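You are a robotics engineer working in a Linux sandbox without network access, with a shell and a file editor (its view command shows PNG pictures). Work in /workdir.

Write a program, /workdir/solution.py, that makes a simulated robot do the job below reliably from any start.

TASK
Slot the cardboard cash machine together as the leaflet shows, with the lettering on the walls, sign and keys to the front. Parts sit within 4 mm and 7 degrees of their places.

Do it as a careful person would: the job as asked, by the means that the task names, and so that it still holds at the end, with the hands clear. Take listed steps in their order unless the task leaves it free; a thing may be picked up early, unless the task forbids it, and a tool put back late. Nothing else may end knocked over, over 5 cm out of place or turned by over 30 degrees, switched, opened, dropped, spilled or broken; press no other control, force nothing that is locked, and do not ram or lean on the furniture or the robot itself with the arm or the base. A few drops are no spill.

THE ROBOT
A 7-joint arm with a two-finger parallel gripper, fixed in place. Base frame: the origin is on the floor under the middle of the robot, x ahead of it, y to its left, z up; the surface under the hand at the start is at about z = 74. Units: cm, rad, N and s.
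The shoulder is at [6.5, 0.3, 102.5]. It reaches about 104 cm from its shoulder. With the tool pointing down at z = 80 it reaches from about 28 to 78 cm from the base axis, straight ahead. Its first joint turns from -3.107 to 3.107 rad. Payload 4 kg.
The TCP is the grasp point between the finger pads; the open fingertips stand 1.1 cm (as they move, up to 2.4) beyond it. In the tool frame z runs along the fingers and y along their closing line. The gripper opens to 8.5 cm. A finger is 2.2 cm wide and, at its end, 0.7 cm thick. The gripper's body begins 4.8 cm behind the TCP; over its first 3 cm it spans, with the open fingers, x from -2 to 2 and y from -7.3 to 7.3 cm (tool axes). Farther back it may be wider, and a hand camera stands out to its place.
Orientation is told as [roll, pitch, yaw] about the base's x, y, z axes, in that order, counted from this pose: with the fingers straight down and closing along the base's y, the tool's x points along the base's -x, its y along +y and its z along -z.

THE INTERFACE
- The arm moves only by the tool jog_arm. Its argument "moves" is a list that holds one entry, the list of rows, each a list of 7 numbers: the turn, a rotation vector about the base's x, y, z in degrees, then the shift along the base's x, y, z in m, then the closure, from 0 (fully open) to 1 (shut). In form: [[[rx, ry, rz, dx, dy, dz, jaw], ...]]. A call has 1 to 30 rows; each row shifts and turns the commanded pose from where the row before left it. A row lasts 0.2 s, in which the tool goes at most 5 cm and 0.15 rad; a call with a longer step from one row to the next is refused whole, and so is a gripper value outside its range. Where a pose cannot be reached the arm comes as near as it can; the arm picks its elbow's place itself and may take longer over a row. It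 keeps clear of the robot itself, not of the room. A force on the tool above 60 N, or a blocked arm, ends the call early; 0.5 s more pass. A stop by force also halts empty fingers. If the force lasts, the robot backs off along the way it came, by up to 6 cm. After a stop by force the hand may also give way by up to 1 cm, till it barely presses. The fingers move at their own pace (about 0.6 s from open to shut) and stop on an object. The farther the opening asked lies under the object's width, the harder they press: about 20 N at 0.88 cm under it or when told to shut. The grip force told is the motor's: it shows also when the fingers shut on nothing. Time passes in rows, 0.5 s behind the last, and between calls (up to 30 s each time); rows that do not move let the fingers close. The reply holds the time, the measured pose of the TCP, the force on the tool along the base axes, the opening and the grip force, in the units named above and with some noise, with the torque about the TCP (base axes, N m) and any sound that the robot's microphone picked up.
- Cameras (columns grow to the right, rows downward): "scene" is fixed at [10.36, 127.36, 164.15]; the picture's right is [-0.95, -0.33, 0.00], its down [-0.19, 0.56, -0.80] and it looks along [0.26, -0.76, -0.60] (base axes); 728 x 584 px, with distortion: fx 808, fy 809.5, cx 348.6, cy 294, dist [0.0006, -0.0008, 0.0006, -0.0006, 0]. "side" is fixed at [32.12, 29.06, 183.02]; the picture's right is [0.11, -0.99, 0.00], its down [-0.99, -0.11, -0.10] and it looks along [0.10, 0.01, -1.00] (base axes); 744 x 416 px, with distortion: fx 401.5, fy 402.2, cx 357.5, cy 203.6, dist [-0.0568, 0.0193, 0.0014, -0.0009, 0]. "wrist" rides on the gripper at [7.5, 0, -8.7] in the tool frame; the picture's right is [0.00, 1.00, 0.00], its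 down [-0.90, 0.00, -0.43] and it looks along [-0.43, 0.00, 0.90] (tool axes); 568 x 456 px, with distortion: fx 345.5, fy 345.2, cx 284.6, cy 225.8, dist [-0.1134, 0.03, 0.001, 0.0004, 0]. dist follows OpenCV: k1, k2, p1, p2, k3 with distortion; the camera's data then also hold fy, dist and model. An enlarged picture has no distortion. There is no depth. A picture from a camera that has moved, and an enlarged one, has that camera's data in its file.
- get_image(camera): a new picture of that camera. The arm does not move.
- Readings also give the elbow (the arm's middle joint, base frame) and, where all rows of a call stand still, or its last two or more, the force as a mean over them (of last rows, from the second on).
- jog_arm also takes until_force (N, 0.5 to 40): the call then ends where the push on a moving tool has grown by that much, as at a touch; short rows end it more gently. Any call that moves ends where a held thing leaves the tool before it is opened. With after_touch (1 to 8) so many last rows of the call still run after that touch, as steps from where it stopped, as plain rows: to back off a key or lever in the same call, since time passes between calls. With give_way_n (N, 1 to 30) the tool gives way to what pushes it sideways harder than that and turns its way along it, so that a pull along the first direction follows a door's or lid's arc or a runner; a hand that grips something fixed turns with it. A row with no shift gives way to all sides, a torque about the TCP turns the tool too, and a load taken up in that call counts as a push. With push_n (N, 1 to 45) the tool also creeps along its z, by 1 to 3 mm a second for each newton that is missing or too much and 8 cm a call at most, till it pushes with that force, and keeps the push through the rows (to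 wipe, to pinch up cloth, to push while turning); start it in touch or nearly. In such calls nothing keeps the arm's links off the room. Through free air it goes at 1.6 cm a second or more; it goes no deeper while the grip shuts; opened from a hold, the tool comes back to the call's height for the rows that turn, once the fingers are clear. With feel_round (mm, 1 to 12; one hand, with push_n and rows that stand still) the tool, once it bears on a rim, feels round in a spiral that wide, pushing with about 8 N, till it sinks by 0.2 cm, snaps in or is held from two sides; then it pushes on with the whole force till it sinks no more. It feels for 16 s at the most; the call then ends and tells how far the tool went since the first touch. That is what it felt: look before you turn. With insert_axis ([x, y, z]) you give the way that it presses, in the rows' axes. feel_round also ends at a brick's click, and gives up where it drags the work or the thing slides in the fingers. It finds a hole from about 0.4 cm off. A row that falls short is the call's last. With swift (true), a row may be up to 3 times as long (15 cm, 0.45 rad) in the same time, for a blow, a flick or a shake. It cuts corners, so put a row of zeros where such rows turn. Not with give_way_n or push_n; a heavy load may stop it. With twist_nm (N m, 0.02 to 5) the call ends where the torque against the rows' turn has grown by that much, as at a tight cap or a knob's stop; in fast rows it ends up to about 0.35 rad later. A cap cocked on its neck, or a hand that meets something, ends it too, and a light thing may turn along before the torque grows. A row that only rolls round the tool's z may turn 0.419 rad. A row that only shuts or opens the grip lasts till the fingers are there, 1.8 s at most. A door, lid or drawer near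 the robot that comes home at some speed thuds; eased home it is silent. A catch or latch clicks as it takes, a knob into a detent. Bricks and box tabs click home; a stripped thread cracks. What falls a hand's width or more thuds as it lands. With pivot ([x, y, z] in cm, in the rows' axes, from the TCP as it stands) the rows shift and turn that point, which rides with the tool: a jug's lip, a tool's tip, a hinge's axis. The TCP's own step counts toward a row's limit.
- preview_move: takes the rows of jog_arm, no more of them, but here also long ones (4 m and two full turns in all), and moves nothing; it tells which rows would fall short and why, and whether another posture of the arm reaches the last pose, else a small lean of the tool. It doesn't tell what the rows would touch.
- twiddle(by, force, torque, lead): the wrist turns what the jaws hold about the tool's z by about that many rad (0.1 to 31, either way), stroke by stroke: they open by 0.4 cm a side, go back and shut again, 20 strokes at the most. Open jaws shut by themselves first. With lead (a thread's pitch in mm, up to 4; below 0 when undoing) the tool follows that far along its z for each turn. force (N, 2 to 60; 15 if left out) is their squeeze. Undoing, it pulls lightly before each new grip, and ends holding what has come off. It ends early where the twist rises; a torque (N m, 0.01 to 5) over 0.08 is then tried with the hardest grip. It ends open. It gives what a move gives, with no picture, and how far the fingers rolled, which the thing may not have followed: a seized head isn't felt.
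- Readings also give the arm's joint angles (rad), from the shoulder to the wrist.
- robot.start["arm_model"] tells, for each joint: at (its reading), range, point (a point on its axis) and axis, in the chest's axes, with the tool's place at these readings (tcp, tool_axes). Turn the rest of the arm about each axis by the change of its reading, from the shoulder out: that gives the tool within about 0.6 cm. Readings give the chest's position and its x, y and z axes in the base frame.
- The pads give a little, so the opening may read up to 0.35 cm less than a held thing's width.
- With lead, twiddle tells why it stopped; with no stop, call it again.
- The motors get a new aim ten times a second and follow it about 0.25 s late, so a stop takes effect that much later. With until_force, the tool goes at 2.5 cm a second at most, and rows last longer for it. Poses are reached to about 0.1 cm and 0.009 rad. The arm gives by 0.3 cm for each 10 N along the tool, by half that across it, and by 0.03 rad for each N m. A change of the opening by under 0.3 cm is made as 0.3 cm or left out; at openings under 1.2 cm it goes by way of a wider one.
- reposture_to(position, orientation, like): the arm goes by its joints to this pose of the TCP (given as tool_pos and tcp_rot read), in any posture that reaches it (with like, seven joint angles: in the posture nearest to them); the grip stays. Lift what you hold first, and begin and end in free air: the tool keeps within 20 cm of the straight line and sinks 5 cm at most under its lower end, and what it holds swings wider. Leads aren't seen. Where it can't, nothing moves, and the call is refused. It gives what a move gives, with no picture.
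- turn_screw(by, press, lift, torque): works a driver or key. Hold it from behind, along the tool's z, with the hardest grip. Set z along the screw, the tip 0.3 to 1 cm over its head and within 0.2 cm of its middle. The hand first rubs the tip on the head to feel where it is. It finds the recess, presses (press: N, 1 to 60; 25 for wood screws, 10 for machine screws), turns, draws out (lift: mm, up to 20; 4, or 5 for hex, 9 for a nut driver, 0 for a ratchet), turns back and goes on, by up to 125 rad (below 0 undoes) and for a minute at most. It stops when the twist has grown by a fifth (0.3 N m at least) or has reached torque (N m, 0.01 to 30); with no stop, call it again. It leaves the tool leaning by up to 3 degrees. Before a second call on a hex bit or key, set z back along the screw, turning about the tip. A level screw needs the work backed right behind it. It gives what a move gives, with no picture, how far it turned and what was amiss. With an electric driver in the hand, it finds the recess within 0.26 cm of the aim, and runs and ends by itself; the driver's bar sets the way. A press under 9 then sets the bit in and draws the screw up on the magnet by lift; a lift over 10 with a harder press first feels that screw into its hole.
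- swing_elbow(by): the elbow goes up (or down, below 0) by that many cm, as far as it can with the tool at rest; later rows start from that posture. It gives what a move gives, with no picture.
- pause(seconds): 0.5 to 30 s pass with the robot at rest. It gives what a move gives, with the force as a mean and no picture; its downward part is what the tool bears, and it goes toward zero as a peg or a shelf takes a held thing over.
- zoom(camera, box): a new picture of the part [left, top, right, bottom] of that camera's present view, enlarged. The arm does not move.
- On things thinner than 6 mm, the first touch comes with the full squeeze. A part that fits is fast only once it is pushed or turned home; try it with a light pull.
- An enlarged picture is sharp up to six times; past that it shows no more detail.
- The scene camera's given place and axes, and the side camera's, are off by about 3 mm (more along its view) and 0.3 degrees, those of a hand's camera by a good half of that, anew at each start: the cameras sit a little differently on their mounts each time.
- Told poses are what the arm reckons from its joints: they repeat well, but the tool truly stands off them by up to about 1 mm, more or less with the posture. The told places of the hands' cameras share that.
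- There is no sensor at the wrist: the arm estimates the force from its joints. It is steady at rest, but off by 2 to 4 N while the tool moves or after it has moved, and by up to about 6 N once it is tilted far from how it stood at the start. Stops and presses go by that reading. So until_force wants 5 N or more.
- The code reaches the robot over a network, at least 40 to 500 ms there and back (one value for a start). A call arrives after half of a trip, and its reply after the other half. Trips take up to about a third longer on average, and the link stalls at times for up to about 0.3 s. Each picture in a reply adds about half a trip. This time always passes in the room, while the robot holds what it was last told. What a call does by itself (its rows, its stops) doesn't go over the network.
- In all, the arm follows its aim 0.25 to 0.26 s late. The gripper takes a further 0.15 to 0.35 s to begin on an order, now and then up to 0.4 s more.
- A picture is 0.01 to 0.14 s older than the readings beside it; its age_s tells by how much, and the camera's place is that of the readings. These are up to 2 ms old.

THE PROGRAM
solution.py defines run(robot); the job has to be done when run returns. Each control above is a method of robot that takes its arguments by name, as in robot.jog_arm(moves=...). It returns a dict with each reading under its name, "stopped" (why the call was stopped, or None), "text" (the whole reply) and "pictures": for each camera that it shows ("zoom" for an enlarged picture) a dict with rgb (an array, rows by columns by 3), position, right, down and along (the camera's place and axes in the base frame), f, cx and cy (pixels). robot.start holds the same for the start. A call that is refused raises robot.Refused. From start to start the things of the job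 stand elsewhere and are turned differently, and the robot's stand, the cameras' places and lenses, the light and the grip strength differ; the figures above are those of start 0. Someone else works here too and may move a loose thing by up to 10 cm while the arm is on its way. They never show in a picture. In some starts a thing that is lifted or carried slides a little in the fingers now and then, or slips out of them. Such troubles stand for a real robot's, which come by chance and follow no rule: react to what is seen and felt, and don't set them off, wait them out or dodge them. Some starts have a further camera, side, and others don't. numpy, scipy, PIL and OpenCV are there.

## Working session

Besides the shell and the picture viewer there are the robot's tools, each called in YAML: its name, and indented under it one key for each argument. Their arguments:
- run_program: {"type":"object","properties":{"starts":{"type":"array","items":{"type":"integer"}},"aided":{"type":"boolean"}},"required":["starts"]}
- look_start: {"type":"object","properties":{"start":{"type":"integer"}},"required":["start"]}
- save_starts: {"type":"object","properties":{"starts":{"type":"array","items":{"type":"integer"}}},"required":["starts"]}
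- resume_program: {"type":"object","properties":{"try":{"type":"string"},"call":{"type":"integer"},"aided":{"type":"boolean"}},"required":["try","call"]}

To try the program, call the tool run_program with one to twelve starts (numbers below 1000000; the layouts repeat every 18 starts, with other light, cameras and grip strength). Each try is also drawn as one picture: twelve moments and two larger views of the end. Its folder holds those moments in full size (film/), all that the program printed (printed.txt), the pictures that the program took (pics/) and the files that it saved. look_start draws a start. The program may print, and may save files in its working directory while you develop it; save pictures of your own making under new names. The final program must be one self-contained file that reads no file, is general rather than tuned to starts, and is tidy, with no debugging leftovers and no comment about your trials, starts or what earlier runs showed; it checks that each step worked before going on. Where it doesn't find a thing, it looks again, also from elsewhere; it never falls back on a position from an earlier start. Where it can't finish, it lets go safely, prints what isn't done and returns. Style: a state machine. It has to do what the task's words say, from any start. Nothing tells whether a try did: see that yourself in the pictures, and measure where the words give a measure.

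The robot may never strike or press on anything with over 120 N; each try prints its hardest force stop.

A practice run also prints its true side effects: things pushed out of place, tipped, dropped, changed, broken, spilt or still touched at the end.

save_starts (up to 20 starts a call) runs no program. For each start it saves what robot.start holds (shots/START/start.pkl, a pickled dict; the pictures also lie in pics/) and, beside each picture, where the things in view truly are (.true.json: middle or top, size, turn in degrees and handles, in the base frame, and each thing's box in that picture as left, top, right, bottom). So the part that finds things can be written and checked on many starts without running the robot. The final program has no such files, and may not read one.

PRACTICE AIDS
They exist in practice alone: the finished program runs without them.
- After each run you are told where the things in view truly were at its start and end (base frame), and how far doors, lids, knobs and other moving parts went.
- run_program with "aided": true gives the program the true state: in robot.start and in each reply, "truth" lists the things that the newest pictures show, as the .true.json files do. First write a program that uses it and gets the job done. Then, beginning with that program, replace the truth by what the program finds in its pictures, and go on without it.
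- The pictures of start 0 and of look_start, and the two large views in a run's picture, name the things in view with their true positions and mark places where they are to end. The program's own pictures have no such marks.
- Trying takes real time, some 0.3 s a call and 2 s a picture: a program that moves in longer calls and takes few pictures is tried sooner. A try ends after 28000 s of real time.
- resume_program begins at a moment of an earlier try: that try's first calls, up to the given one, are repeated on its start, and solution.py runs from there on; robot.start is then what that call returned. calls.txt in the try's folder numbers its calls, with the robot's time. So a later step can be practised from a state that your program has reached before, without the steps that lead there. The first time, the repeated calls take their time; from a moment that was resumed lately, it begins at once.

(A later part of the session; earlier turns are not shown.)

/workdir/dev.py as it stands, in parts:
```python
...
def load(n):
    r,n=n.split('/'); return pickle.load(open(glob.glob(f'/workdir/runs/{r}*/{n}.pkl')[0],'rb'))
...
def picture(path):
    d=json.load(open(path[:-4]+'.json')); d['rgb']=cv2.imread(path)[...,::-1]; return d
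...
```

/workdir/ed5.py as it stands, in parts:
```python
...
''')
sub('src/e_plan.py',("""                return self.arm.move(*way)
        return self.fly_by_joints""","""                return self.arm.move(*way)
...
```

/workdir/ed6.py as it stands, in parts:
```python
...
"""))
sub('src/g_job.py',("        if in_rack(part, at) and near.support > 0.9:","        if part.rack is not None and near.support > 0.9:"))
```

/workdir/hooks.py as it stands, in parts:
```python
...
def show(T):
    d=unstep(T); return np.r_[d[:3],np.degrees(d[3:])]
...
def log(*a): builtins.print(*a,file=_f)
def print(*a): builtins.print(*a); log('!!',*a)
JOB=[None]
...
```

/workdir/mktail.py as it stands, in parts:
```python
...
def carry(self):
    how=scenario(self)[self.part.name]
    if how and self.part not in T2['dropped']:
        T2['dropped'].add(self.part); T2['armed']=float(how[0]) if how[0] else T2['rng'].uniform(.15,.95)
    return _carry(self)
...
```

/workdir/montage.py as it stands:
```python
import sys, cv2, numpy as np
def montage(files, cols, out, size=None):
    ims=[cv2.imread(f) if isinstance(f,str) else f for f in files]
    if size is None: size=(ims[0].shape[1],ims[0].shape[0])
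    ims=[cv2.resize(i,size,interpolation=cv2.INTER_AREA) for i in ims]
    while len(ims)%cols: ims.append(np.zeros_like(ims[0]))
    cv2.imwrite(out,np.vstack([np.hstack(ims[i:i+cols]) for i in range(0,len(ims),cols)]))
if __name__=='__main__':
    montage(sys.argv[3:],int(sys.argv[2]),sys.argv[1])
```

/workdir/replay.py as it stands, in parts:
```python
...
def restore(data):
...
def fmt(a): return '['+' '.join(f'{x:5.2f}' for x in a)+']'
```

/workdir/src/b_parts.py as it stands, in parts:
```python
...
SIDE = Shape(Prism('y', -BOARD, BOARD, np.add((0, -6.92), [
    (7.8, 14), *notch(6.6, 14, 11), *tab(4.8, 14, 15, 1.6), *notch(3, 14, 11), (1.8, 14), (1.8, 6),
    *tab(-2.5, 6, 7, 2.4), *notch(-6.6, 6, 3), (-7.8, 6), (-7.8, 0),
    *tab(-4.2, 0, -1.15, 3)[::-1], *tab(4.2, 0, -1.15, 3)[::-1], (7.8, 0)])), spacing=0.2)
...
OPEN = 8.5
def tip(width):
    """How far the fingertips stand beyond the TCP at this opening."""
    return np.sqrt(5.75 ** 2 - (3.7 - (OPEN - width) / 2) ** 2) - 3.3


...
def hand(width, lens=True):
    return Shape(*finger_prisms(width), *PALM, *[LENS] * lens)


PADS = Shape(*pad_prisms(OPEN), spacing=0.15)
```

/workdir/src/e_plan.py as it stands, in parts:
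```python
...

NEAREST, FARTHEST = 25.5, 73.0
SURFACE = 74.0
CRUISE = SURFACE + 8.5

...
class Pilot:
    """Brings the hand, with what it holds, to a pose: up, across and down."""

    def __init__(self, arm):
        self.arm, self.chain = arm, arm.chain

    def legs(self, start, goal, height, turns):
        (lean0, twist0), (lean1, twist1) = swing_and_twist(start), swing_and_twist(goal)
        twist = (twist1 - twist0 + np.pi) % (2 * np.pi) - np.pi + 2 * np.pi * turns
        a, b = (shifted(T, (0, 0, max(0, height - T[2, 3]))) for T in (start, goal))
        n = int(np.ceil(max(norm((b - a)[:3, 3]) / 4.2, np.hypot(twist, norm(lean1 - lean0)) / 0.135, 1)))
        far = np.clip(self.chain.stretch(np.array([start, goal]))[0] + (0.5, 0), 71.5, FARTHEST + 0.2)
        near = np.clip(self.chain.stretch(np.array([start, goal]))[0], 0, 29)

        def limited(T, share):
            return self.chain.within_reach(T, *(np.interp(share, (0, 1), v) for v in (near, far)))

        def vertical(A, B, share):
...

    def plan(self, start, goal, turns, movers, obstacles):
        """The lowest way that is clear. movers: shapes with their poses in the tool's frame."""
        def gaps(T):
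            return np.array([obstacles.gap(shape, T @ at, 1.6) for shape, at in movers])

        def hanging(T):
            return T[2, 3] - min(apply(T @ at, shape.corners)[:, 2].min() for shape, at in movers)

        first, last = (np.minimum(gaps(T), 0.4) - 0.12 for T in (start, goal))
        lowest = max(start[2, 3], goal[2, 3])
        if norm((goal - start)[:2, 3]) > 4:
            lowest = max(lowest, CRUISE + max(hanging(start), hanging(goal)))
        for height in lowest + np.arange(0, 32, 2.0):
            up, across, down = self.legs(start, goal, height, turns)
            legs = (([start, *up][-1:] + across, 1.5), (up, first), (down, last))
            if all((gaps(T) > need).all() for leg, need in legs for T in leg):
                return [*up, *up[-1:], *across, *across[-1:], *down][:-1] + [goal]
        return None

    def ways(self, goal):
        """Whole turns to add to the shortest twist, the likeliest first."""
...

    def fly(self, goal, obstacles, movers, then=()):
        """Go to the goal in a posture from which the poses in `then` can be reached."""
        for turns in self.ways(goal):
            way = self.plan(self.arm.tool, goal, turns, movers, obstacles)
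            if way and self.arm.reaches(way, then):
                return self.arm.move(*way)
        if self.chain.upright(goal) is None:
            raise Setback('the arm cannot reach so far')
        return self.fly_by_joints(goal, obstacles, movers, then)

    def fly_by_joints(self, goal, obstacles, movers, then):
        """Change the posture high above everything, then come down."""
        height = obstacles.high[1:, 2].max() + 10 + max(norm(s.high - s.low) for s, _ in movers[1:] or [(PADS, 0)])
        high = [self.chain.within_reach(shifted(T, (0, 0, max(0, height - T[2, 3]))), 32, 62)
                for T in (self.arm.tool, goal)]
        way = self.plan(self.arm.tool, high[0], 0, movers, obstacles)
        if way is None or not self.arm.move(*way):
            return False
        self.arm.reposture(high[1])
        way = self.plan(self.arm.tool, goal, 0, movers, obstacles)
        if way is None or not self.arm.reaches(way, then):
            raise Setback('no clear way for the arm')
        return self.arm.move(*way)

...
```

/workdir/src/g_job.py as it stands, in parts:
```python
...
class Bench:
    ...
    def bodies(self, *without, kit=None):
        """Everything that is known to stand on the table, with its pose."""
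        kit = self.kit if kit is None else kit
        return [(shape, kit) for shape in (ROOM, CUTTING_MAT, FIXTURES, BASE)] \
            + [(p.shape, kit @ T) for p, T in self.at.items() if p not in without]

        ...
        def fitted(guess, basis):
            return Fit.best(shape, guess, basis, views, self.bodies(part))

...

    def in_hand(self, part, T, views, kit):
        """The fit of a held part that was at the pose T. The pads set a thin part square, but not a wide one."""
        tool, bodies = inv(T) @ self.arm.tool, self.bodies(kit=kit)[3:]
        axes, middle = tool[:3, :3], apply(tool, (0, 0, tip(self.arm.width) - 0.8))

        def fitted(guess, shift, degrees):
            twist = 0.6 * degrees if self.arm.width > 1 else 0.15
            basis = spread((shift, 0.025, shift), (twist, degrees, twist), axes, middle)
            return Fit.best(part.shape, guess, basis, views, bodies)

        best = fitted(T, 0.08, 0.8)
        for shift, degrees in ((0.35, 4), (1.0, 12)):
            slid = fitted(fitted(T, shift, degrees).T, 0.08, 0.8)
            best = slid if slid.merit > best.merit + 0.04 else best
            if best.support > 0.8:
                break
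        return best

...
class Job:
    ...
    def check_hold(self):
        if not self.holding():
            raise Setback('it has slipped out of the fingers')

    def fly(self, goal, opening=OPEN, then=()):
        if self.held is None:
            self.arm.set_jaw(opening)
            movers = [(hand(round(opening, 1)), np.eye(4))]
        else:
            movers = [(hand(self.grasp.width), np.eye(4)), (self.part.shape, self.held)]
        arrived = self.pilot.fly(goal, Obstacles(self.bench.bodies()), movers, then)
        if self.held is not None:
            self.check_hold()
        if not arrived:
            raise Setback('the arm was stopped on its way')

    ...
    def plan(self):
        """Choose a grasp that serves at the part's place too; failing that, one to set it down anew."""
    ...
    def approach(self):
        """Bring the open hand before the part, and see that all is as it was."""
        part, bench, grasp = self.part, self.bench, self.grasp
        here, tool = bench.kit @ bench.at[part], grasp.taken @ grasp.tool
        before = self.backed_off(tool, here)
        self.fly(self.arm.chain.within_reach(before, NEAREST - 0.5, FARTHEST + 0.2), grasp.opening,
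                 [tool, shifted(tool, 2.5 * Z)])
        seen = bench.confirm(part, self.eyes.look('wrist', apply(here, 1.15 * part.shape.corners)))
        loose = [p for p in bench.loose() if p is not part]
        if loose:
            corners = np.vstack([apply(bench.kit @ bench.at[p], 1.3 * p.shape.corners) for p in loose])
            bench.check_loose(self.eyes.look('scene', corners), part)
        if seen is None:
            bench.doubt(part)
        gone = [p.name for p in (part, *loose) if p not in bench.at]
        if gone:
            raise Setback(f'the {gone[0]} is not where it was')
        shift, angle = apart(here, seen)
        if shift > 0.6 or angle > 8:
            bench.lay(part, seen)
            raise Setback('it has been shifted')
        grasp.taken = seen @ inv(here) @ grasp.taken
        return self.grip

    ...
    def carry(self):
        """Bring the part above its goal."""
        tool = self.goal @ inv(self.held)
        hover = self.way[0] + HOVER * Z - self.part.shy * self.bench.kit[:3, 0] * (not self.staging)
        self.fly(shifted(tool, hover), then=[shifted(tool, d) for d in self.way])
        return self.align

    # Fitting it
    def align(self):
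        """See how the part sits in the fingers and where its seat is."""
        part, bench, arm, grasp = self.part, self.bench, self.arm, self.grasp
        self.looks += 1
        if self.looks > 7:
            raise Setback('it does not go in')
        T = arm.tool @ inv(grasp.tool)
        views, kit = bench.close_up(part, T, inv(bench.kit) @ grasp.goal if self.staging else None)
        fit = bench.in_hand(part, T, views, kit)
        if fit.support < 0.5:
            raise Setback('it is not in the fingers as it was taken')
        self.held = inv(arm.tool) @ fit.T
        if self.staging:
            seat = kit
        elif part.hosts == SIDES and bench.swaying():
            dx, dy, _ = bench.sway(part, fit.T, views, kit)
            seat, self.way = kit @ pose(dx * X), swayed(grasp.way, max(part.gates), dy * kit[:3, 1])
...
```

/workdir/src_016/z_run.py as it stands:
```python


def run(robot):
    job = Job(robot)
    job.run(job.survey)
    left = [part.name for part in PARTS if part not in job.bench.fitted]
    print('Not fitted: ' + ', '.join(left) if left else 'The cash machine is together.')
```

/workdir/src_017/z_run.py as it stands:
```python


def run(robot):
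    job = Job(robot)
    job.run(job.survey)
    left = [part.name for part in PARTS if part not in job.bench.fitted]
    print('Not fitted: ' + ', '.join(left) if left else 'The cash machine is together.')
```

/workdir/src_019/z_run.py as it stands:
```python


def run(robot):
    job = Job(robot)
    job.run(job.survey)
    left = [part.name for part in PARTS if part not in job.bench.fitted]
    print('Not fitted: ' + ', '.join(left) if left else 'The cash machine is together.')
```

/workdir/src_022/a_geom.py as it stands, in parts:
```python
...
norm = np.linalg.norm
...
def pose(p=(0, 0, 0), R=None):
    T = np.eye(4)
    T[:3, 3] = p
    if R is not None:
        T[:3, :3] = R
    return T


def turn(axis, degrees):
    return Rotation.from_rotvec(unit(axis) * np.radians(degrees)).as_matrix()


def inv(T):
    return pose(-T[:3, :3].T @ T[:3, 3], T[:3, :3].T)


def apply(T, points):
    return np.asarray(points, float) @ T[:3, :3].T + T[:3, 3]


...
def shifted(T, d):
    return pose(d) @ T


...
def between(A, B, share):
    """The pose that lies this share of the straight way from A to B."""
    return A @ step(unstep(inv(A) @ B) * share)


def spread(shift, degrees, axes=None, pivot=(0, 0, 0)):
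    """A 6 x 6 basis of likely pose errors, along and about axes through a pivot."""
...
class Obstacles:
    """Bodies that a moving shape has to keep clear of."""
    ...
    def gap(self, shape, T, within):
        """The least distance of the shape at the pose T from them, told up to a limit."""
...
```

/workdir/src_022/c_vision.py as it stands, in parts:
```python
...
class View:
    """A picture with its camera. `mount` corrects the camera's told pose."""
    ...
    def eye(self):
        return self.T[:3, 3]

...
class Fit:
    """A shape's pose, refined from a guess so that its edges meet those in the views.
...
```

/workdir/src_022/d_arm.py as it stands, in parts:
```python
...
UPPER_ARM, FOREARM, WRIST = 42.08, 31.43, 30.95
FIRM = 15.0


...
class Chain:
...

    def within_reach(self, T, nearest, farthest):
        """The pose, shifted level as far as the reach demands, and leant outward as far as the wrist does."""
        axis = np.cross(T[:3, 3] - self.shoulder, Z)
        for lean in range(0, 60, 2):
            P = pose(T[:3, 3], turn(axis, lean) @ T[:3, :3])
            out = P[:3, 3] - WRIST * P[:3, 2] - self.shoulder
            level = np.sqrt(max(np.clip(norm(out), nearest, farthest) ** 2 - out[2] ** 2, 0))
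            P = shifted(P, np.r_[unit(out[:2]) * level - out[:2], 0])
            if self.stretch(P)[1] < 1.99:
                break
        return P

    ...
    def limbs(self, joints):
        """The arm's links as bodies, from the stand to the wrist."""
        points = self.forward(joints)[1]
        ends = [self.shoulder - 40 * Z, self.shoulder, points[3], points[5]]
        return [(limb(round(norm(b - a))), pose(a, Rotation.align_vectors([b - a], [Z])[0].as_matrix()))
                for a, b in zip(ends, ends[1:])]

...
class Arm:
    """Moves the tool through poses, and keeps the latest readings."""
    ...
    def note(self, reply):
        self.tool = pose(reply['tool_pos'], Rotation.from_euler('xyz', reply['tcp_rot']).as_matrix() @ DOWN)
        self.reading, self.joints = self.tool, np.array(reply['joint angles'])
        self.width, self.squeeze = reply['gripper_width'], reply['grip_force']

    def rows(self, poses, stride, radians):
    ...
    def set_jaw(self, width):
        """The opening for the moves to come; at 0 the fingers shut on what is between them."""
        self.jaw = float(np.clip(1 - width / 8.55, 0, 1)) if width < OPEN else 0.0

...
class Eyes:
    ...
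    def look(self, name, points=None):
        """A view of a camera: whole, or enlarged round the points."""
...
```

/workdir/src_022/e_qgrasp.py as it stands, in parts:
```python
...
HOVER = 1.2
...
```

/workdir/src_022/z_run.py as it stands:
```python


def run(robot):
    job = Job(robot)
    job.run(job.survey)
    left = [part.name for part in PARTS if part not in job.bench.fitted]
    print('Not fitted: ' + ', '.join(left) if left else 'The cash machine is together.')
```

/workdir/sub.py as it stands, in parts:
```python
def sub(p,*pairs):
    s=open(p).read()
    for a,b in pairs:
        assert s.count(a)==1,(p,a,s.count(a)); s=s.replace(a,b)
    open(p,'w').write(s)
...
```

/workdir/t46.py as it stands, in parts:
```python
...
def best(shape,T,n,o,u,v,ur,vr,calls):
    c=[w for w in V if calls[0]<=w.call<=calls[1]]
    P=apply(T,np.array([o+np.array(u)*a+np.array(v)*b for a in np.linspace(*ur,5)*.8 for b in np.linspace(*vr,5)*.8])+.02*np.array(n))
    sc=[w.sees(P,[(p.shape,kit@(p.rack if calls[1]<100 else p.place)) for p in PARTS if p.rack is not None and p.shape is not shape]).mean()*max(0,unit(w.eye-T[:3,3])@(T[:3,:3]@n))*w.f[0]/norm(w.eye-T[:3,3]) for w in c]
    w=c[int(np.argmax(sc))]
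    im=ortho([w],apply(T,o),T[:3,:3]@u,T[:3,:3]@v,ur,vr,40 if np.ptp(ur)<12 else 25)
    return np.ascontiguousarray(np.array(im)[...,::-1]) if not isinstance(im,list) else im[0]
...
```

```bash
cd /workdir; cat > t49.py <<'E'
from replay import *
L=pickle.load(open('runs/'+sys.argv[1]+'/log.pkl','rb'))
for call,label,data in L['states']:
    if label==sys.argv[2]+':carry':
        j=restore(data); K=inv(j.bench.kit)
        print({p.name:T[:3,3].round(1).tolist() for p,T in j.bench.at.items() if p in j.bench.fitted})
        def move(*way,**k):
            ob=Obstacles(j.bench.bodies()); last=j.arm.tool
            for T in way:
                g=min(ob.gap(j.part.shape,between(last,T,s)@j.held,4) for s in np.linspace(0,1,6))
                print((K@T)[:3,3].round(1),'low',apply(K@T@j.held,j.part.shape.corners)[:,2].min().round(1),'gap',round(ob.gap(j.part.shape,T@j.held,4),2),round(g,2)); last=T
            return True
        j.arm.move=move; j.arm.reaches=lambda *a:True
        j.carry(); break
E
python t49.py 024_start13 'right side wall'; grep -n -e '^== money' -e 'seated' -e SLIDE runs/024_start13/dev.txt | head -30
```

```text
{'card sleeve': [-2.8, -6.4, 2.2], 'right bearer': [-2.2, -0.5, 1.4], 'left bearer': [-2.3, 6.8, 1.4], 'back roller': [0.0, 3.2, 2.3], 'front roller': [-4.4, 3.1, 2.2], 'money': [-2.0, 3.2, 3.9]}
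[-10.8  34.   12.2] low 4.3 gap 3.83 1.52
[-10.8  34.   15.8] low 7.9 gap 3.83 3.83
[-10.8  34.   15.8] low 7.9 gap 3.83 3.83
[-9.7 30.1 15.8] low 7.9 gap 4.0 3.83
[-8.7 26.3 15.8] low 7.9 gap 4.0 4.0
[-7.6 22.4 15.8] low 7.9 gap 4.0 4.0
[-6.5 18.5 15.8] low 7.9 gap 4.0 4.0
[-5.4 14.7 15.8] low 7.9 gap 4.0 4.0
[-4.3 10.8 15.8] low 7.9 gap 4.0 4.0
[-3.2  7.  15.8] low 7.9 gap 3.58 3.58
[-2.1  3.1 15.8] low 7.9 gap 3.47 3.47
[-1.1 -0.8 15.8] low 7.9 gap 3.64 3.47
[ 0.  -4.6 15.8] low 7.9 gap 3.14 3.14
[ 1.1 -8.5 15.8] low 7.9 gap 3.23 3.09
[ 1.1 -8.5 15.8] low 7.9 gap 3.23 3.23
[ 1.1 -8.5 12.5] low 4.6 gap 0.92 0.92
[ 1.1 -8.5  9.1] low 1.2 gap 0.92 0.92
40:   SLIDE 1.36 3.6 depth 2.99
69:     seated card sleeve [   0.03   -0.01    0.07    0.96    0.71 -179.96]
85:   SLIDE 1.31 -2.4 depth 2.87
116:     seated right bearer [ 0.05 -0.02  0.02  0.10 -0.20 -0.27]
132:   SLIDE 0.58 4.5 depth 2.34
163:     seated left bearer [-0.02 -0.01 -0.01  0.15 -0.42 -0.17]
179:   SLIDE 1.11 -5.0 depth 1.63
212:     seated back roller [ 0.05  0.02 -0.01  0.27 -0.49  0.11]
228:   SLIDE 1.2 4.8 depth 1.55
295:     seated front roller [ 0.07 -0.04 -0.10 -0.30 -0.83  0.09]
297:== money:plan call 188 real 532
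299:== money:approach call 188 real 532
309:== money:grip call 192 real 543
313:   SLIDE 0.77 3.1 depth 1.12
317:== money:carry call 198 real 554
319:== money:align call 200 real 559
326:== money:align call 204 real 566
332:== money:insert call 206 real 570
335:== money:release call 208 real 578
338:== money:verify call 210 real 585
342:     seated money [   0.07    0.01    0.00    0.29    0.17 -179.97]
343:== money:choose call 212 real 589 mem 418
357:   SLIDE 0.58 -0.6 depth 2.89
517:== money:scan call 319 real 1088
539:== money:plan call 371 real 1265
612:== money:recover call 371 real 1282
614:== money:choose call 372 real 1305 mem 740
615:== money:scan call 372 real 1305
625:== money:plan call 395 real 1407
626:== money:inspect call 395 real 1407
```

```bash
cd /workdir; sed -n 1,365p runs/024_start13/dev.txt | grep -e ' jog ' -e '== .*:grip' | sed 's/.*== /\n== /; s/ call.*//; s/.* w \([0-9.]*\) \([0-9.]*\).*/\1:\2/' | tr '\n' ' ' | fold -w 200; echo; sed -n 218,226p runs/024_start13/calls.txt | cut -c1-400; cat runs/024_start13/printed.txt | head -20
```

```text
8.51:0.0 8.51:0.0 8.51:0.0 8.51:0.0 8.51:0.0 8.51:0.1 8.51:0.0 8.51:0.0 2.81:0.0  == card sleeve:grip 2.81:0.0 2.81:0.1 2.81:0.1 2.81:0.1 1.79:11.5 1.77:11.8 1.77:11.3 1.77:11.2 1.77:11.1 1.77:11.3 2.
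92:0.0 2.92:0.1 1.61:0.1  == right bearer:grip 1.61:0.1 1.61:0.1 1.61:0.0 1.61:0.1 0.6:39.0 0.6:39.1 0.6:39.4 0.6:39.5 0.6:39.4 0.6:39.3 1.68:0.1 1.68:0.1 1.68:0.2  == left bearer:grip 1.68:0.1 1.68:0
.1 1.68:0.1 1.68:0.0 0.6:39.4 0.6:40.1 0.6:40.1 0.6:40.0 0.6:39.9 0.6:39.9 0.6:39.9 0.6:40.0 1.68:0.0 1.68:0.1 2.81:0.1  == back roller:grip 2.81:0.0 2.81:0.1 2.81:0.0 2.81:0.1 1.61:0.1 2.21:0.1 1.52:
11.4 1.52:12.2 1.52:11.7 1.52:11.2 1.47:11.3 1.47:10.9 2.92:0.0 2.92:0.0 2.92:0.0  == front roller:grip 2.92:0.1 2.92:0.0 2.92:0.0 2.92:0.1 1.61:0.1 2.21:0.0 1.2:30.8 2.76:0.1 3.36:0.0 8.51:0.1 8.51:0
.1 8.51:0.1 8.51:0.0 8.51:0.0 8.51:0.0 2.76:0.0  == front roller:grip 2.76:0.1 2.76:0.1 2.76:0.1 1.79:6.3 2.21:0.1 1.77:19.7 1.77:19.0 1.77:20.1 1.77:19.3 1.77:19.5 1.77:19.0 1.77:19.2 1.77:19.6 1.77:
19.8 1.77:19.5 2.88:0.0 2.88:0.0 8.51:0.4  == money:grip 8.51:0.0 8.51:0.1 8.51:0.2 8.51:0.1 8.0:19.1 8.0:19.1 8.0:18.8 8.0:19.4 8.0:18.7 8.0:18.6 8.51:0.1 8.51:0.0 1.56:0.1  == right side wall:grip 1
.56:0.0 1.56:0.0 1.56:0.0 1.56:0.0 0.6:40.8 0.6:19.7 0.6:39.7 
218 327.2 s jog_arm
219 328.4 s jog_arm
220 329.4 s jog_arm
221 330.7 s jog_arm
222 332.8 s jog_arm
223 333.0 s preview_move
224 337.6 s jog_arm
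225 337.9 s zoom
226 338.3 s zoom
scenario 13 ['card sleeve~', 'right bearer~', 'left bearer~', 'back roller~', 'front roller~', 'money~', 'right side wall~', 'left side wall~', 'front wall~', 'back wall~', 'screen~', 'deck~', 'card~', 'key block~', 'roof~', 'sign~']
front roller: the fingers did not close on it as they should
right side wall: it does not go in
money: it is no longer in its place
money: there is no way to take hold of it
back roller: it is no longer in its place
front roller: it is no longer in its place
back roller: the right side wall is not where it was
back roller: it does not sit in its place
left bearer: it is no longer in its place
left bearer: the machine is not where it was
left bearer: it does not go in
right bearer: it is no longer in its place
right bearer: the right bearer is not where it was
right bearer: there is no way to take hold of it
right bearer: the right bearer is not where it was
right bearer: there is no way to take hold of it
fitted 1 sim 1497.3 real 3010
```

```bash
cd /workdir; ls runs/020_start44/film runs/021_start44/film | tr '\n' ' '; head -3 runs/021_start44/calls.txt; grep -n -e ' 214 jog' -e ' 222 jog' -e ' 224 jog' runs/024_start13/dev.txt | cut -c1-260; cat build.py
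```

```text
runs/020_start44/film: 00_0s.png 01_28s.png 02_65s.png 03_93s.png 04_135s.png 05_164s.png 06_208s.png 07_244s.png 08_302s.png 09_375s.png 10_442s.png 11_521s.png  runs/021_start44/film: 00_423s.png 01_446s.png 02_446s.png 03_470s.png 04_496s.png 05_496s.png 06_526s.png 07_526s.png 08_554s.png 09_584s.png 10_584s.png 11_585s.png 1 1.5 s preview_move
2 8.2 s jog_arm
3 10.8 s jog_arm
347:   214 jog 19 t 322.6 [51.54, 58.04, 87.31] F [-1.0, 0.5, 3.2] w 1.56 0.1 q [1.4, 1.1, 0.8, 0.9, -0.3, 1.0, -0.9] 5s 
360:   222 jog 3 t 332.8 off [-12.01  42.51   1.82] rot [0.11 0.51 0.47] F [0.5, 1.6, 0.8] w 0.6 19.7 6s 
362:   224 jog 17 t 337.6 off [ 0.74 -0.03  3.88] rot [ 0.45 -1.78 -0.19] F [0.8, 2.7, 17.3] w 0.6 39.7 q [0.6, 0.7, 0.4, 1.7, -0.4, 0.3, -0.0] 14s 
import glob,sys,pickle,base64
# build.py            -> final;  build.py dev [upto=N] [limit=S] [from=RUN:label[:nth]]
src=''.join(open(f).read() for f in sorted(glob.glob('/workdir/src/[a-y]_*.py')))
if sys.argv[1:2]==['dev']:
    o={}
    for a in sys.argv[2:]:
        k,v=a.split('=')
        if k=='from':
            run,label,*n=v.split('/'); L=pickle.load(open(glob.glob(f'/workdir/runs/{run}')[0]+'/log.pkl','rb'))
            call,label,data=[s for s in L['states'] if s[1]==label][int(n[0]) if n else 0]
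            o.update(state=base64.b64encode(data).decode(),at=label.split(':')[1],call=call); print('resume',run,'call',call)
        elif k=='tail': o['tail']=v
        else: o[k]=int(v)
    src+='\n\nOPTIONS='+repr(o)+'\n'+open('/workdir/hooks.py').read()+(open(o['tail']).read() if 'tail' in o else '')
else: src+=open('/workdir/src/z_run.py').read()
open('/workdir/solution.py','w').write(src)
compile(src,'solution.py','exec'); print(len(src.splitlines()),'lines')
```

```bash
cd /workdir; cat > tail3.py <<'E'
def move(self,*poses,stride=4.6,**o):
    j=JOB[0]; rows=self.rows(poses,stride,.145)
    def shot():
        j.eyes.look('scene',apply(self.tool@j.held,1.6*j.part.shape.corners))
    shot()
    for a,b in ((0,3),(3,7),(7,9),(9,11),(11,13),(13,15),(15,16)):
        self.note(self.robot.jog_arm(moves=[rows[a:b]])); shot()
    raise Halt
Arm.move=move
E
python build.py dev "from=024_start13/right side wall:carry" tail=tail3.py
```

```text
resume 024_start13 call 222
2387 lines
```

resume_program:
  try: "024_start13"
  call: 222

```text
start 13: the program ran to its end; ended at 348 s after 16 calls; force stops 0; side effects: none; picture: runs/025_start13/film.png
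truly, at the start (base frame, cm): yellow motor middle [49.3, -13.4, 75.7], turned 1.0 degrees; red battery middle [47.6, 23.5, 77.2], turned 117.0 degrees; card sleeve middle [49.5, -2.5, 77.5], turned -90.0 degrees; white receipt roll middle [40.6, 38.9, 75.1], turned 83.0 degrees; roller bearer middle [50.0, 53.5, 77.4], turned 0.0 degrees; roller bearer middle [50.0, 49.3, 77.4], turned 0.0 degrees; note roller middle [47.0, 41.5, 76.3], turned 0.0 degrees; note roller middle [52.0, 41.5, 76.3], turned 0.0 degrees; play money bundle middle [47.0, 29.6, 75.4], turned -78.0 degrees; side wall middle [53.0, 62.5, 82.9], turned 0.0 degrees; side wall middle [53.0, 58.0, 82.9], turned 0.0 degrees; front wall middle [65.0, -5.0, 77.8], turned -90.0 degrees; back wall middle [75.0, -5.0, 81.8], turned -90.0 degrees; screen panel middle [70.0, -5.0, 78.8], turned -90.0 degrees; deck panel middle [70.8, 52.5, 77.0], turned -90.0 degrees; key block middle [46.1, 14.7, 75.4], turned 163.0 degrees
truly, at the end (base frame, cm): yellow motor middle [49.6, -15.3, 75.7], turned 0.0 degrees; red battery middle [48.3, 21.5, 77.2], turned 116.0 degrees; card sleeve middle [62.8, 15.5, 78.7], turned -90.0 degrees; white receipt roll middle [40.6, 38.9, 75.1], turned 83.0 degrees; roller bearer middle [63.5, 28.9, 78.1], turned 0.0 degrees; roller bearer middle [63.5, 20.9, 78.3], turned 0.0 degrees; note roller middle [66.4, 25.5, 78.9], turned -172.0 degrees; note roller middle [61.3, 24.9, 79.2], turned 178.0 degrees; play money bundle middle [78.7, 15.9, 79.3], turned 140.0 degrees; side wall middle [53.8, 60.0, 82.9], turned 0.0 degrees; side wall middle [80.1, 9.0, 84.6], turned -127.0 degrees; front wall middle [65.5, -7.1, 77.8], turned -90.0 degrees; back wall middle [76.3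, -7.2, 81.8], turned -90.0 degrees; screen panel middle [70.5, -7.1, 78.8], turned -90.0 degrees; deck panel middle [71.5, 50.4, 77.0], turned -90.0 degrees; key block middle [46.7, 12.8, 75.4], turned 163.0 degrees
fitted 6 sim 347.3 real 526
```

```bash
cd /workdir; cut -c1-220 runs/025_start13/dev.txt; python - <<'E'
from dev import *
fs=sorted(glob.glob('runs/025_start13/pics/*zoom*.png')); print(len(fs))
montage([cv2.imread(f) for f in fs[-8:]],4,'v/o.png',(480,385))
E
```

```text
== right side wall:carry call 222 real 477
   225 jog 3 t 335.5 off [-12.07  42.46   9.11] rot [ 0.36  0.63 -0.09] F [-0.8, 0.5, 2.1] w 0.6 20.1 5s 
   227 jog 4 t 338.2 off [-7.70 27.09  9.15] rot [ 0.36  0.63 -0.09] F [-0.9, 3.7, 1.1] w 0.6 20.2 5s 
   229 jog 2 t 339.8 off [-5.56 19.45  9.17] rot [ 0.26  0.51 -0.03] F [-0.9, 3.0, 1.3] w 0.6 19.6 3s 
   231 jog 2 t 341.4 off [-3.77 13.18  9.36] rot [3.06 1.00 0.86] F [-4.0, 13.6, 0.9] w 1.03 31.0 4s 
   233 jog 2 t 343.4 off [-1.01  5.96 10.14] rot [ 4.21 -0.62  1.20] F [-1.6, 16.1, 7.8] w 1.96 38.7 7s 
   235 jog 2 t 345.2 off [-0.09  0.14  9.09] rot [ 0.26  0.23 -0.14] F [0.2, 2.2, 0.7] w 0.32 0.0 4s stopped in row 2: the held thing left the tool; 
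   237 jog 1 t 347.3 off [-0.11  0.11  5.75] rot [ 0.26  0.23 -0.14] F [0.3, 2.1, 0.8] w 0.32 0.1 2s 
8
```

View /workdir/v/o.png

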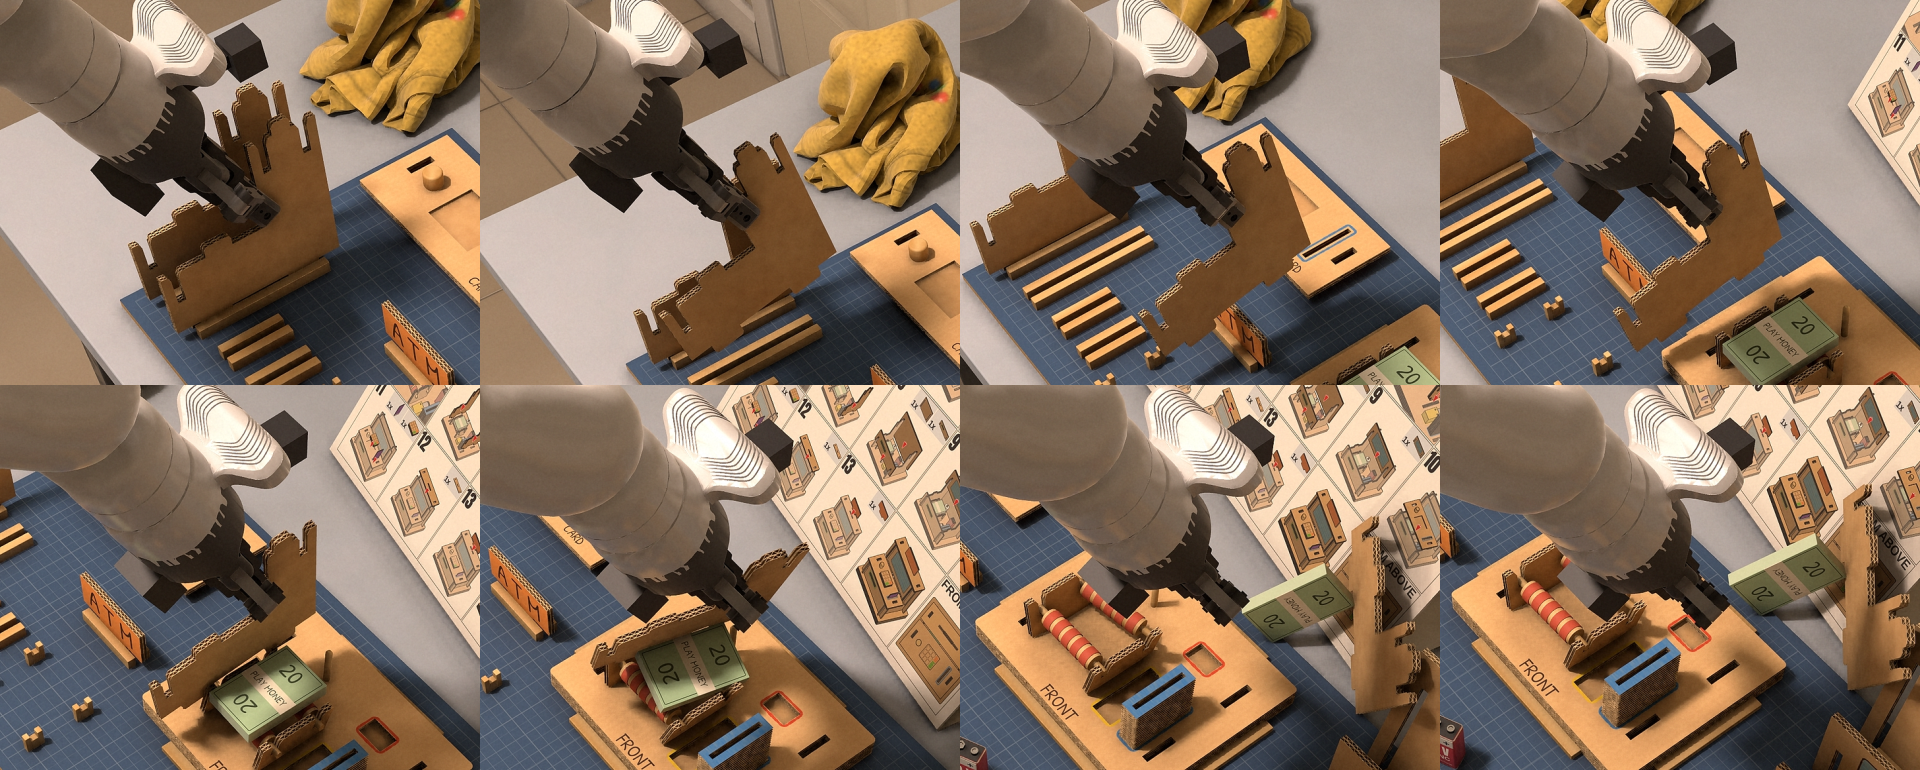

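```bash
cd /workdir; cat > t50.py <<'E'
import re,glob,sys
for d in sorted(glob.glob('runs/0[12][0-9]_start*')):
    if d<'runs/015': continue
    try: L=open(d+'/dev.txt').read().split('\n== ')
    except: continue
    for i,s in enumerate(L):
        h=s.split(' call')[0]
        if h.endswith(':grip') and i+2<len(L) and L[i+1].split(' call')[0].endswith(':carry'):
            f=[(float(a),float(b)) for a,b in re.findall(r' w ([\d.]+) ([\d.]+)',s)][-2:]+[(float(a),float(b)) for a,b in re.findall(r' w ([\d.]+) ([\d.]+)',L[i+1])][-1:]
            fits=re.findall(r'fit [A-Z]+ \[[\d, ]+\] (\[.*?\]) ([\d.]+)/',L[i+2])
            F=[x[1] for x in f]
            if len(F)==3 and max(F)-min(F)>0.15*max(F) and F[2]>1:
                big=max(fits[:4],key=lambda x:float(x[1])) if fits else None
                print(d[5:],h[:-5],f,'SL' if 'SLIDE' in s else '',re.sub(' +',' ',str(big)))
E
python t50.py; cat t48.py | head -30
```

```text
016_start20 roof [(5.8, 16.6), (5.8, 20.8), (5.8, 20.3)]  ('[-0.02 -0.03 0.05 0.10 -1.07 0.10]', '0.97')
016_start22 key block [(5.61, 16.4), (5.61, 20.5), (5.61, 21.1)]  ('[-0.02 0.02 -0.01 0.29 0.10 -0.50]', '0.95')
017_start31 battery [(1.67, 16.9), (1.67, 20.6), (1.67, 20.3)]  ('[-0.00 -0.00 -0.17 1.92 -0.92 0.71]', '0.94')
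017_start31 money [(8.01, 16.9), (8.01, 20.7), (8.01, 20.6)]  ('[ 0.02 0.03 0.05 0.13 -0.47 0.14]', '0.99')
019_start31 motor [(2.2, 17.0), (2.2, 20.3), (2.2, 20.2)]  ('[-0.01 0.06 0.07 0.87 -0.10 -0.05]', '0.99')
022_start50 back wall [(0.61, 35.1), (0.61, 16.9), (0.61, 16.5)]  ('[-0.02 -0.81 -1.06 -7.83 0.03 0.23]', '0.98')
024_start13 right side wall [(0.6, 40.8), (0.6, 19.7), (0.6, 39.7)] SL ('[ 0.36 -0.05 -1.33 0.55 22.21 0.22]', '0.88')
from replay import *
import sys
# slides seen at the first look, in the tool's frame
for d in sorted(glob.glob('runs/01[5-9]*')+glob.glob('runs/02[2-9]*')):
    try: L=pickle.load(open(d+'/log.pkl','rb'))
    except Exception: continue
    S=L['states']; out=[]
    for k in range(1,len(S)-1):
        if S[k][1].endswith(':align') and S[k-1][1].endswith(':carry'):
            try: a,b=restore(S[k][2]),restore(S[k+1][2])
            except Exception as e: continue
            if a.held is None or b.held is None: continue
            D=b.held@inv(a.held); c=np.array([0,0,tip(a.grasp.width)-.8]); s=apply(D,c)-c; r=show(D)[3:]
            if norm(s)>.3 or norm(r)>3: out.append(f"{a.part.name}{fmt(s)}{fmt(r)} g{fmt(-a.arm.tool[2,:3])}")
    if out: print(d[5:],*out,sep='\n    ')
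```

```bash
cd /workdir; cat > t51.py <<'E'
from replay import *
d='runs/025_start13'; L=pickle.load(open(d+'/log.pkl','rb')); j=restore(L['states'][0][2])
fs=sorted(glob.glob(d+'/pics/*zoom*.png'))
for f,m in list(zip(fs,L['views']))[:5]:
    v=View(picture(f)); v.T=m['T']; v.hand=[(hand(.6),m['tool'])]+j.arm.chain.limbs(m['joints'])
    T=m['tool']@j.held; tool=inv(j.held); axes,mid=tool[:3,:3],apply(tool,(0,0,1.6))
    fits=[Fit.best(SIDE,T@pose(mid)@pose(R=turn(Y,a))@pose(-mid),spread((1,.1,1),(.2,8,.2),axes,mid),[v],j.bench.bodies()[3:]) for a in (0,-12,-24,12)]
    b=max(fits,key=lambda f:f.merit); D=inv(T)@b.T; print(m['call'],fmt(apply(D,mid)-mid),fmt(show(D)[3:]),round(b.support,2))
E
OMP_NUM_THREADS=1 python t51.py; python t48.py 2>/dev/null| tail -40
```

```text
224 [ 0.03 -0.02 -2.43] [-0.19 -0.52 -0.18] 0.99
226 [ 0.66 -0.04 -4.61] [-0.16 -13.37  0.20] 1.0
228 [-0.66  0.06  1.30] [ 0.01 -13.72  0.02] 0.54
230 [-1.02  0.01  0.49] [-0.05 -31.61 -0.02] 0.5
232 [-0.08 -0.08 -2.44] [ 0.49 -6.93 -0.31] 0.6
    screen[-0.25 -0.04 -0.20][-0.21 -0.28  0.08] g[-0.00 -0.00  1.00]
016_start1
    right side wall[-0.19 -0.03  0.51][ 0.26  2.47  0.02] g[-0.38  0.00  0.93]
    card[ 0.02 -0.04  0.30][ 0.18 -0.22 -0.22] g[ 0.00  0.00  1.00]
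    key block[ 0.02 -0.06 -0.14][-3.89  0.20  0.55] g[ 0.26 -0.00  0.97]
017_start29
    card[-0.27 -0.00  0.18][ 0.32  0.04 -0.16] g[-0.00  0.00  1.00]
017_start31
    battery[ 0.00  0.01  1.50][ 1.18  3.53  0.84] g[ 0.01 -0.00  1.00]
018_start14
    right bearer[-0.02  0.02  0.43][ 0.03 -0.77 -0.11] g[-0.00  0.00  1.00]
    key block[-0.09 -0.01  0.05][ 0.18  3.48  0.19] g[-0.26  0.00  0.97]
018_start25
    back wall[-0.08 -0.00  0.41][ 0.14 -3.02 -0.05] g[-0.00 -0.00  1.00]
019_start31
    screen[-0.20  0.02  0.15][-0.29  3.70  0.02] g[ 0.00 -0.00  1.00]
019_start39
    front wall[ 0.30 -0.04  0.03][-0.37  0.08  0.10] g[ 0.01 -0.00  1.00]
022_start49
    front wall[ 0.49  0.00  0.20][-0.53 -0.18 -0.34] g[-0.00 -0.00  1.00]
023_start3
    left side wall[ 0.26  0.00 -0.44][ 0.16 -5.39  0.01] g[ 0.13  0.00  0.99]
024_start13
    card sleeve[-0.19 -0.01  1.37][ 0.27 -3.59  0.05] g[-0.00 -0.00  1.00]
    right bearer[ 0.09  0.02  1.32][ 0.23  2.09 -0.03] g[-0.00 -0.00  1.00]
    left bearer[-0.20  0.03  0.52][-0.30 -4.44 -0.15] g[-0.13 -0.00  0.99]
    back roller[ 0.23 -0.01  1.08][-0.19  4.81  0.09] g[-0.00 -0.00  1.00]
    money[-0.03  0.00  0.92][ 0.54 -2.79  0.10] g[-0.01 -0.00  1.00]
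    right side wall[-1.36  0.01  1.43][ 1.38 -22.97 -0.38] g[-0.53  0.01  0.85]
    right side wall[ 0.30  0.02  0.10][ 0.12 -4.04 -0.20] g[-0.89  0.01  0.46]
024_start14
    battery[-0.01 -0.03  1.25][ 0.55  1.38  0.09] g[-0.00 -0.00  1.00]
    receipt roll[ 0.03 -0.01  1.08][ 0.51 -0.58  0.91] g[-0.00 -0.00  1.00]
    right side wall[-0.61 -0.01  1.13][-0.22 -2.53 -0.01] g[-0.38 -0.00  0.92]
    left side wall[-0.40 -0.01  0.89][-0.07 -0.75 -0.08] g[-0.38 -0.00  0.92]
    front wall[ 0.79 -0.04  0.89][-0.05 11.87 -0.20] g[ 0.00 -0.01  1.00]
    battery[-0.37  0.36 -2.08][ 4.11 14.80 -5.10] g[ 0.13 -0.04  0.99]
024_start2
    screen[-0.21 -0.05  0.33][ 0.34  2.10  0.12] g[ 0.00  0.00  1.00]
    roof[-0.33  0.35  0.03][-0.19  0.44 -0.39] g[-0.00 -0.00  1.00]
```

```bash
cd /workdir; cp -r src src_024; cat > /tmp/ed.py <<'E'
from sub import *
sub('src/e_plan.py',
('''    """Brings the hand, with what it holds, to a pose: up, across and down."""

    def __init__(self, arm):
        self.arm, self.chain = arm, arm.chain
''','''    """Brings the hand, with what it holds, to a pose: up, across and down.

    movers: shapes with their poses in the tool's frame. sag: how much lower these may come to hang on the way.
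    """

    def __init__(self, arm):
        self.arm, self.chain = arm, arm.chain
        self.obstacles, self.movers, self.sag = None, [], 0.0
'''),
('''    def plan(self, start, goal, turns, movers, obstacles):
        """The lowest way that is clear. movers: shapes with their poses in the tool's frame."""
        def gaps(T):
            return np.array([obstacles.gap(shape, T @ at, 1.6) for shape, at in movers])

        def hanging(T):
            return T[2, 3] - min(apply(T @ at, shape.corners)[:, 2].min() for shape, at in movers)

''','''    def plan(self, goal, turns=0):
        """The lowest way that is clear, or None."""
        def gaps(T):
            return np.array([self.obstacles.gap(shape, T @ at, 1.6) for shape, at in self.movers])

        def hanging(T):
            return T[2, 3] + self.sag - min(apply(T @ at, shape.corners)[:, 2].min() for shape, at in self.movers)

        start = self.arm.tool
'''),
('''            legs = (([start, *up][-1:] + across, 1.5), (up, first), (down, last))
            if all((gaps(T) > need).all() for leg, need in legs for T in leg):
''','''            level = [shifted(T, -sag * Z) for sag in {0, self.sag} for T in [start, *up][-1:] + across]
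            if all((gaps(T) > need).all() for leg, need in ((level, 1.5), (up, first), (down, last)) for T in leg):
'''),
('''    def fly(self, goal, obstacles, movers, then=()):
        """Go to the goal in a posture from which the poses in `then` can be reached."""
        for turns in self.ways(goal):
            way = self.plan(self.arm.tool, goal, turns, movers, obstacles)
''','''    def fly(self, goal, obstacles, movers, sag, then):
        """Go to the goal in a posture from which the poses in `then` can be reached."""
        self.obstacles, self.movers, self.sag = obstacles, movers, sag
        for turns in self.ways(goal):
            way = self.plan(goal, turns)
'''),
('self.fly_by_joints(goal, obstacles, movers, then)','self.fly_by_joints(goal, then)'),
('def fly_by_joints(self, goal, obstacles, movers, then):','def fly_by_joints(self, goal, then):'),
('''        height = obstacles.high[1:, 2].max() + 10 + max(norm(s.high - s.low) for s, _ in movers[1:] or [(PADS, 0)])
''','''        load = self.movers[-1][0] if self.movers[1:] else PADS
        height = self.obstacles.high[1:, 2].max() + 10 + norm(load.high - load.low)
'''),
('self.plan(self.arm.tool, high[0], 0, movers, obstacles)','self.plan(high[0])'),
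('self.plan(self.arm.tool, goal, 0, movers, obstacles)','self.plan(goal)'),
)
sub('src/g_job.py',
('''    def fly(self, goal, opening=OPEN, then=()):
        if self.held is None:
            self.arm.set_jaw(opening)
            movers = [(hand(round(opening, 1)), np.eye(4))]
        else:
            movers = [(hand(self.grasp.width), np.eye(4)), (self.part.shape, self.held)]
        arrived = self.pilot.fly(goal, Obstacles(self.bench.bodies()), movers, then)
''','''    def sag(self):
        """How much lower the held part could come to hang without leaving the fingers."""
        top = apply(self.arm.tool @ self.held, self.part.shape.corners)[:, 2].max()
        return 1 + max(1, top - apply(self.arm.tool, (0, 0, tip(self.grasp.width)))[2])

    def fly(self, goal, opening=OPEN, then=()):
        if self.held is None:
            self.arm.set_jaw(opening)
            movers, sag = [(hand(round(opening, 1)), np.eye(4))], 0
        else:
            movers, sag = [(hand(self.grasp.width), np.eye(4)), (self.part.shape, self.held)], self.sag()
        arrived = self.pilot.fly(goal, Obstacles(self.bench.bodies()), movers, sag, then)
'''),
('''        """Bring the part above its goal."""
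        tool = self.goal @ inv(self.held)
        hover = self.way[0] + HOVER * Z - self.part.shy * self.bench.kit[:3, 0] * (not self.staging)
        self.fly(shifted(tool, hover), then=[shifted(tool, d) for d in self.way])
        return self.align
''','''        """Bring the part well above its goal, then lower with care: it may have slid on the way."""
        arm, tool = self.arm, self.goal @ inv(self.held)
        hover = shifted(tool, self.way[0] + HOVER * Z - self.part.shy * self.bench.kit[:3, 0] * (not self.staging))
        high = within_range(arm.chain, shifted(hover, self.sag() * Z))
        self.fly(high, then=[hover, *(shifted(tool, d) for d in self.way)])
        if not arm.move(hover, stride=0.5, until_force=8):
            arm.move(shifted(arm.tool, 0.8 * Z))
        self.check_hold()
        return self.align
'''),
('''        self.fly(self.arm.chain.within_reach(before, NEAREST - 0.5, FARTHEST + 0.2), grasp.opening,
                 [tool, shifted(tool, 2.5 * Z)])
''','''        self.fly(self.arm.chain.within_reach(before), grasp.opening, [tool, shifted(tool, 2.5 * Z)])
'''),
('within_range(arm.chain, shifted(hover, self.sag() * Z))','arm.chain.within_reach(shifted(hover, self.sag() * Z))'),
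('''    def in_hand(self, part, T, views, kit):
        """The fit of a held part that was at the pose T. The pads set a thin part square, but not a wide one."""
''','''    def in_hand(self, part, T, sag, views, kit):
        """The fit of a held part that was at the pose T. The pads set a thin part square, but not a wide one."""
'''),
('''        for shift, degrees in ((0.35, 4), (1.0, 12)):
            slid = fitted(fitted(T, shift, degrees).T, 0.08, 0.8)
            best = slid if slid.merit > best.merit + 0.04 else best
''','''        far = [(drop, swing, 1.0, 12) for drop in np.arange(1.5, sag - 1, 2.5) for swing in (0, -25, 25)]
        for drop, swing, shift, degrees in ((0, 0, 0.35, 4), (0, 0, 1.0, 12), *far):
            guess = shifted(T, -drop * Z) @ pose(middle, turn(axes[:, 1], swing)) @ pose(-middle)
            slid = fitted(fitted(guess, shift, degrees).T, 0.08, 0.8)
            if slid.merit > best.merit + 0.04 and (slid.support > 0.8 or not drop):
                best = slid
'''),
('bench.in_hand(part, T, views, kit)','bench.in_hand(part, T, self.sag(), views, kit)'),
)
sub('src/d_arm.py',('def within_reach(self, T, nearest, farthest):','def within_reach(self, T, nearest=NEAREST - 0.5, farthest=FARTHEST + 0.2):'),
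('FIRM = 15.0\n','NEAREST, FARTHEST = 25.5, 73.0\nFIRM = 15.0\n'))
sub('src/e_plan.py',('NEAREST, FARTHEST = 25.5, 73.0\n',''))
E
PYTHONPATH=. python /tmp/ed.py; python build.py dev; cat dev.py | head -30; python t49.py 024_start13 'right side wall' 2>&1 | tail -32
```

```text
2396 lines
import pickle,glob,os,time,json
for f in sorted(glob.glob('/workdir/src/[a-y]_*.py')): exec(compile(open(f).read(),f,'exec'))
np.set_printoptions(precision=3,suppress=True,linewidth=200)
from montage import montage
def load(n):
    r,n=n.split('/'); return pickle.load(open(glob.glob(f'/workdir/runs/{r}*/{n}.pkl')[0],'rb'))
def show(T): 
    d=unstep(T); return np.r_[d[:3],np.degrees(d[3:])]
def draw(v,fits=(),shapes=()):
    im=np.ascontiguousarray(v.rgb[...,::-1]).clip(0,255).astype(np.uint8)
    for f in fits:
        for vv,p,px,n,w in f.matches:
            if vv is v:
                for q,ww in zip(v.project(apply(f.T,p)),w): cv2.circle(im,tuple(np.rint(q*16).astype(int)),14,(0,255,0) if ww>.15 else (0,0,255),-1,cv2.LINE_AA,4)
    for s,T in shapes:
        P=apply(T,s.edges[:,0]); P=P[v.sees(P,[(s,T)])]
        for q in v.project(P): cv2.circle(im,tuple(np.rint(q*16).astype(int)),12,(255,255,0),-1,cv2.LINE_AA,4)
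    return im
def ortho(views,o,u,v,ur,vr,s=40):
    import ortho as O
    return O.ortho([dict(rgb=w.rgb.clip(0,255).astype(np.uint8),w=w) for w in views],o,u,v,ur,vr,s,proj=lambda p,P:p['w'].project(P))
def picture(path):
    d=json.load(open(path[:-4]+'.json')); d['rgb']=cv2.imread(path)[...,::-1]; return d
def runviews(d):
    L=pickle.load(open(d+'/log.pkl','rb')); out=[]
    files=sorted(f for f in glob.glob(d+'/pics/*.png') if not os.path.basename(f).startswith('000'))
    for f,m in zip(files,L['views']):
        v=View(picture(f)); v.T=m['T']; v.name=m['name']; v.call=m['call']; v.file=f; v.tool=m['tool']; v.label=m['label']
        v.hand=[(hand(round(m['width'],1),m['name']!='wrist'),m['tool'])]; out.append(v)
    return L,out
{'card sleeve': [-2.8, -6.4, 2.2], 'right bearer': [-2.2, -0.5, 1.4], 'left bearer': [-2.3, 6.8, 1.4], 'back roller': [0.0, 3.2, 2.3], 'front roller': [-4.4, 3.1, 2.2], 'money': [-2.0, 3.2, 3.9]}
[-10.8  34.   12.3] low 4.4 gap 3.83 1.52
[-10.8  34.   16. ] low 8.1 gap 3.83 3.83
[-10.8  34.   19.7] low 11.8 gap 3.83 3.83
[-10.8  34.   23.5] low 15.6 gap 4.0 3.83
[-11.3  33.2  27.2] low 19.3 gap 4.0 4.0
[-11.3  33.2  27.2] low 19.3 gap 4.0 4.0
[-9.7 30.1 27.2] low 19.3 gap 4.0 4.0
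[-8.7 26.3 27.2] low 19.3 gap 4.0 4.0
[-7.6 22.4 27.2] low 19.3 gap 4.0 4.0
[-6.5 18.5 27.2] low 19.3 gap 4.0 4.0
[-5.4 14.7 27.2] low 19.3 gap 4.0 4.0
[-4.3 10.8 27.2] low 19.3 gap 4.0 4.0
[-3.2  7.  27.2] low 19.3 gap 4.0 4.0
[-2.1  3.1 27.2] low 19.3 gap 4.0 4.0
[-1.1 -0.8 27.2] low 19.3 gap 4.0 4.0
[ 0.  -4.6 27.2] low 19.3 gap 4.0 4.0
[ 1.1 -8.5 27.2] low 19.3 gap 4.0 4.0
[ 1.1 -8.5 27.2] low 19.3 gap 4.0 4.0
[ 1.1 -8.5 23.8] low 15.9 gap 4.0 4.0
[ 1.1 -8.5 20.5] low 12.6 gap 4.0 4.0
[ 1.1 -8.5  9.1] low 1.2 gap 0.92 -0.29
```

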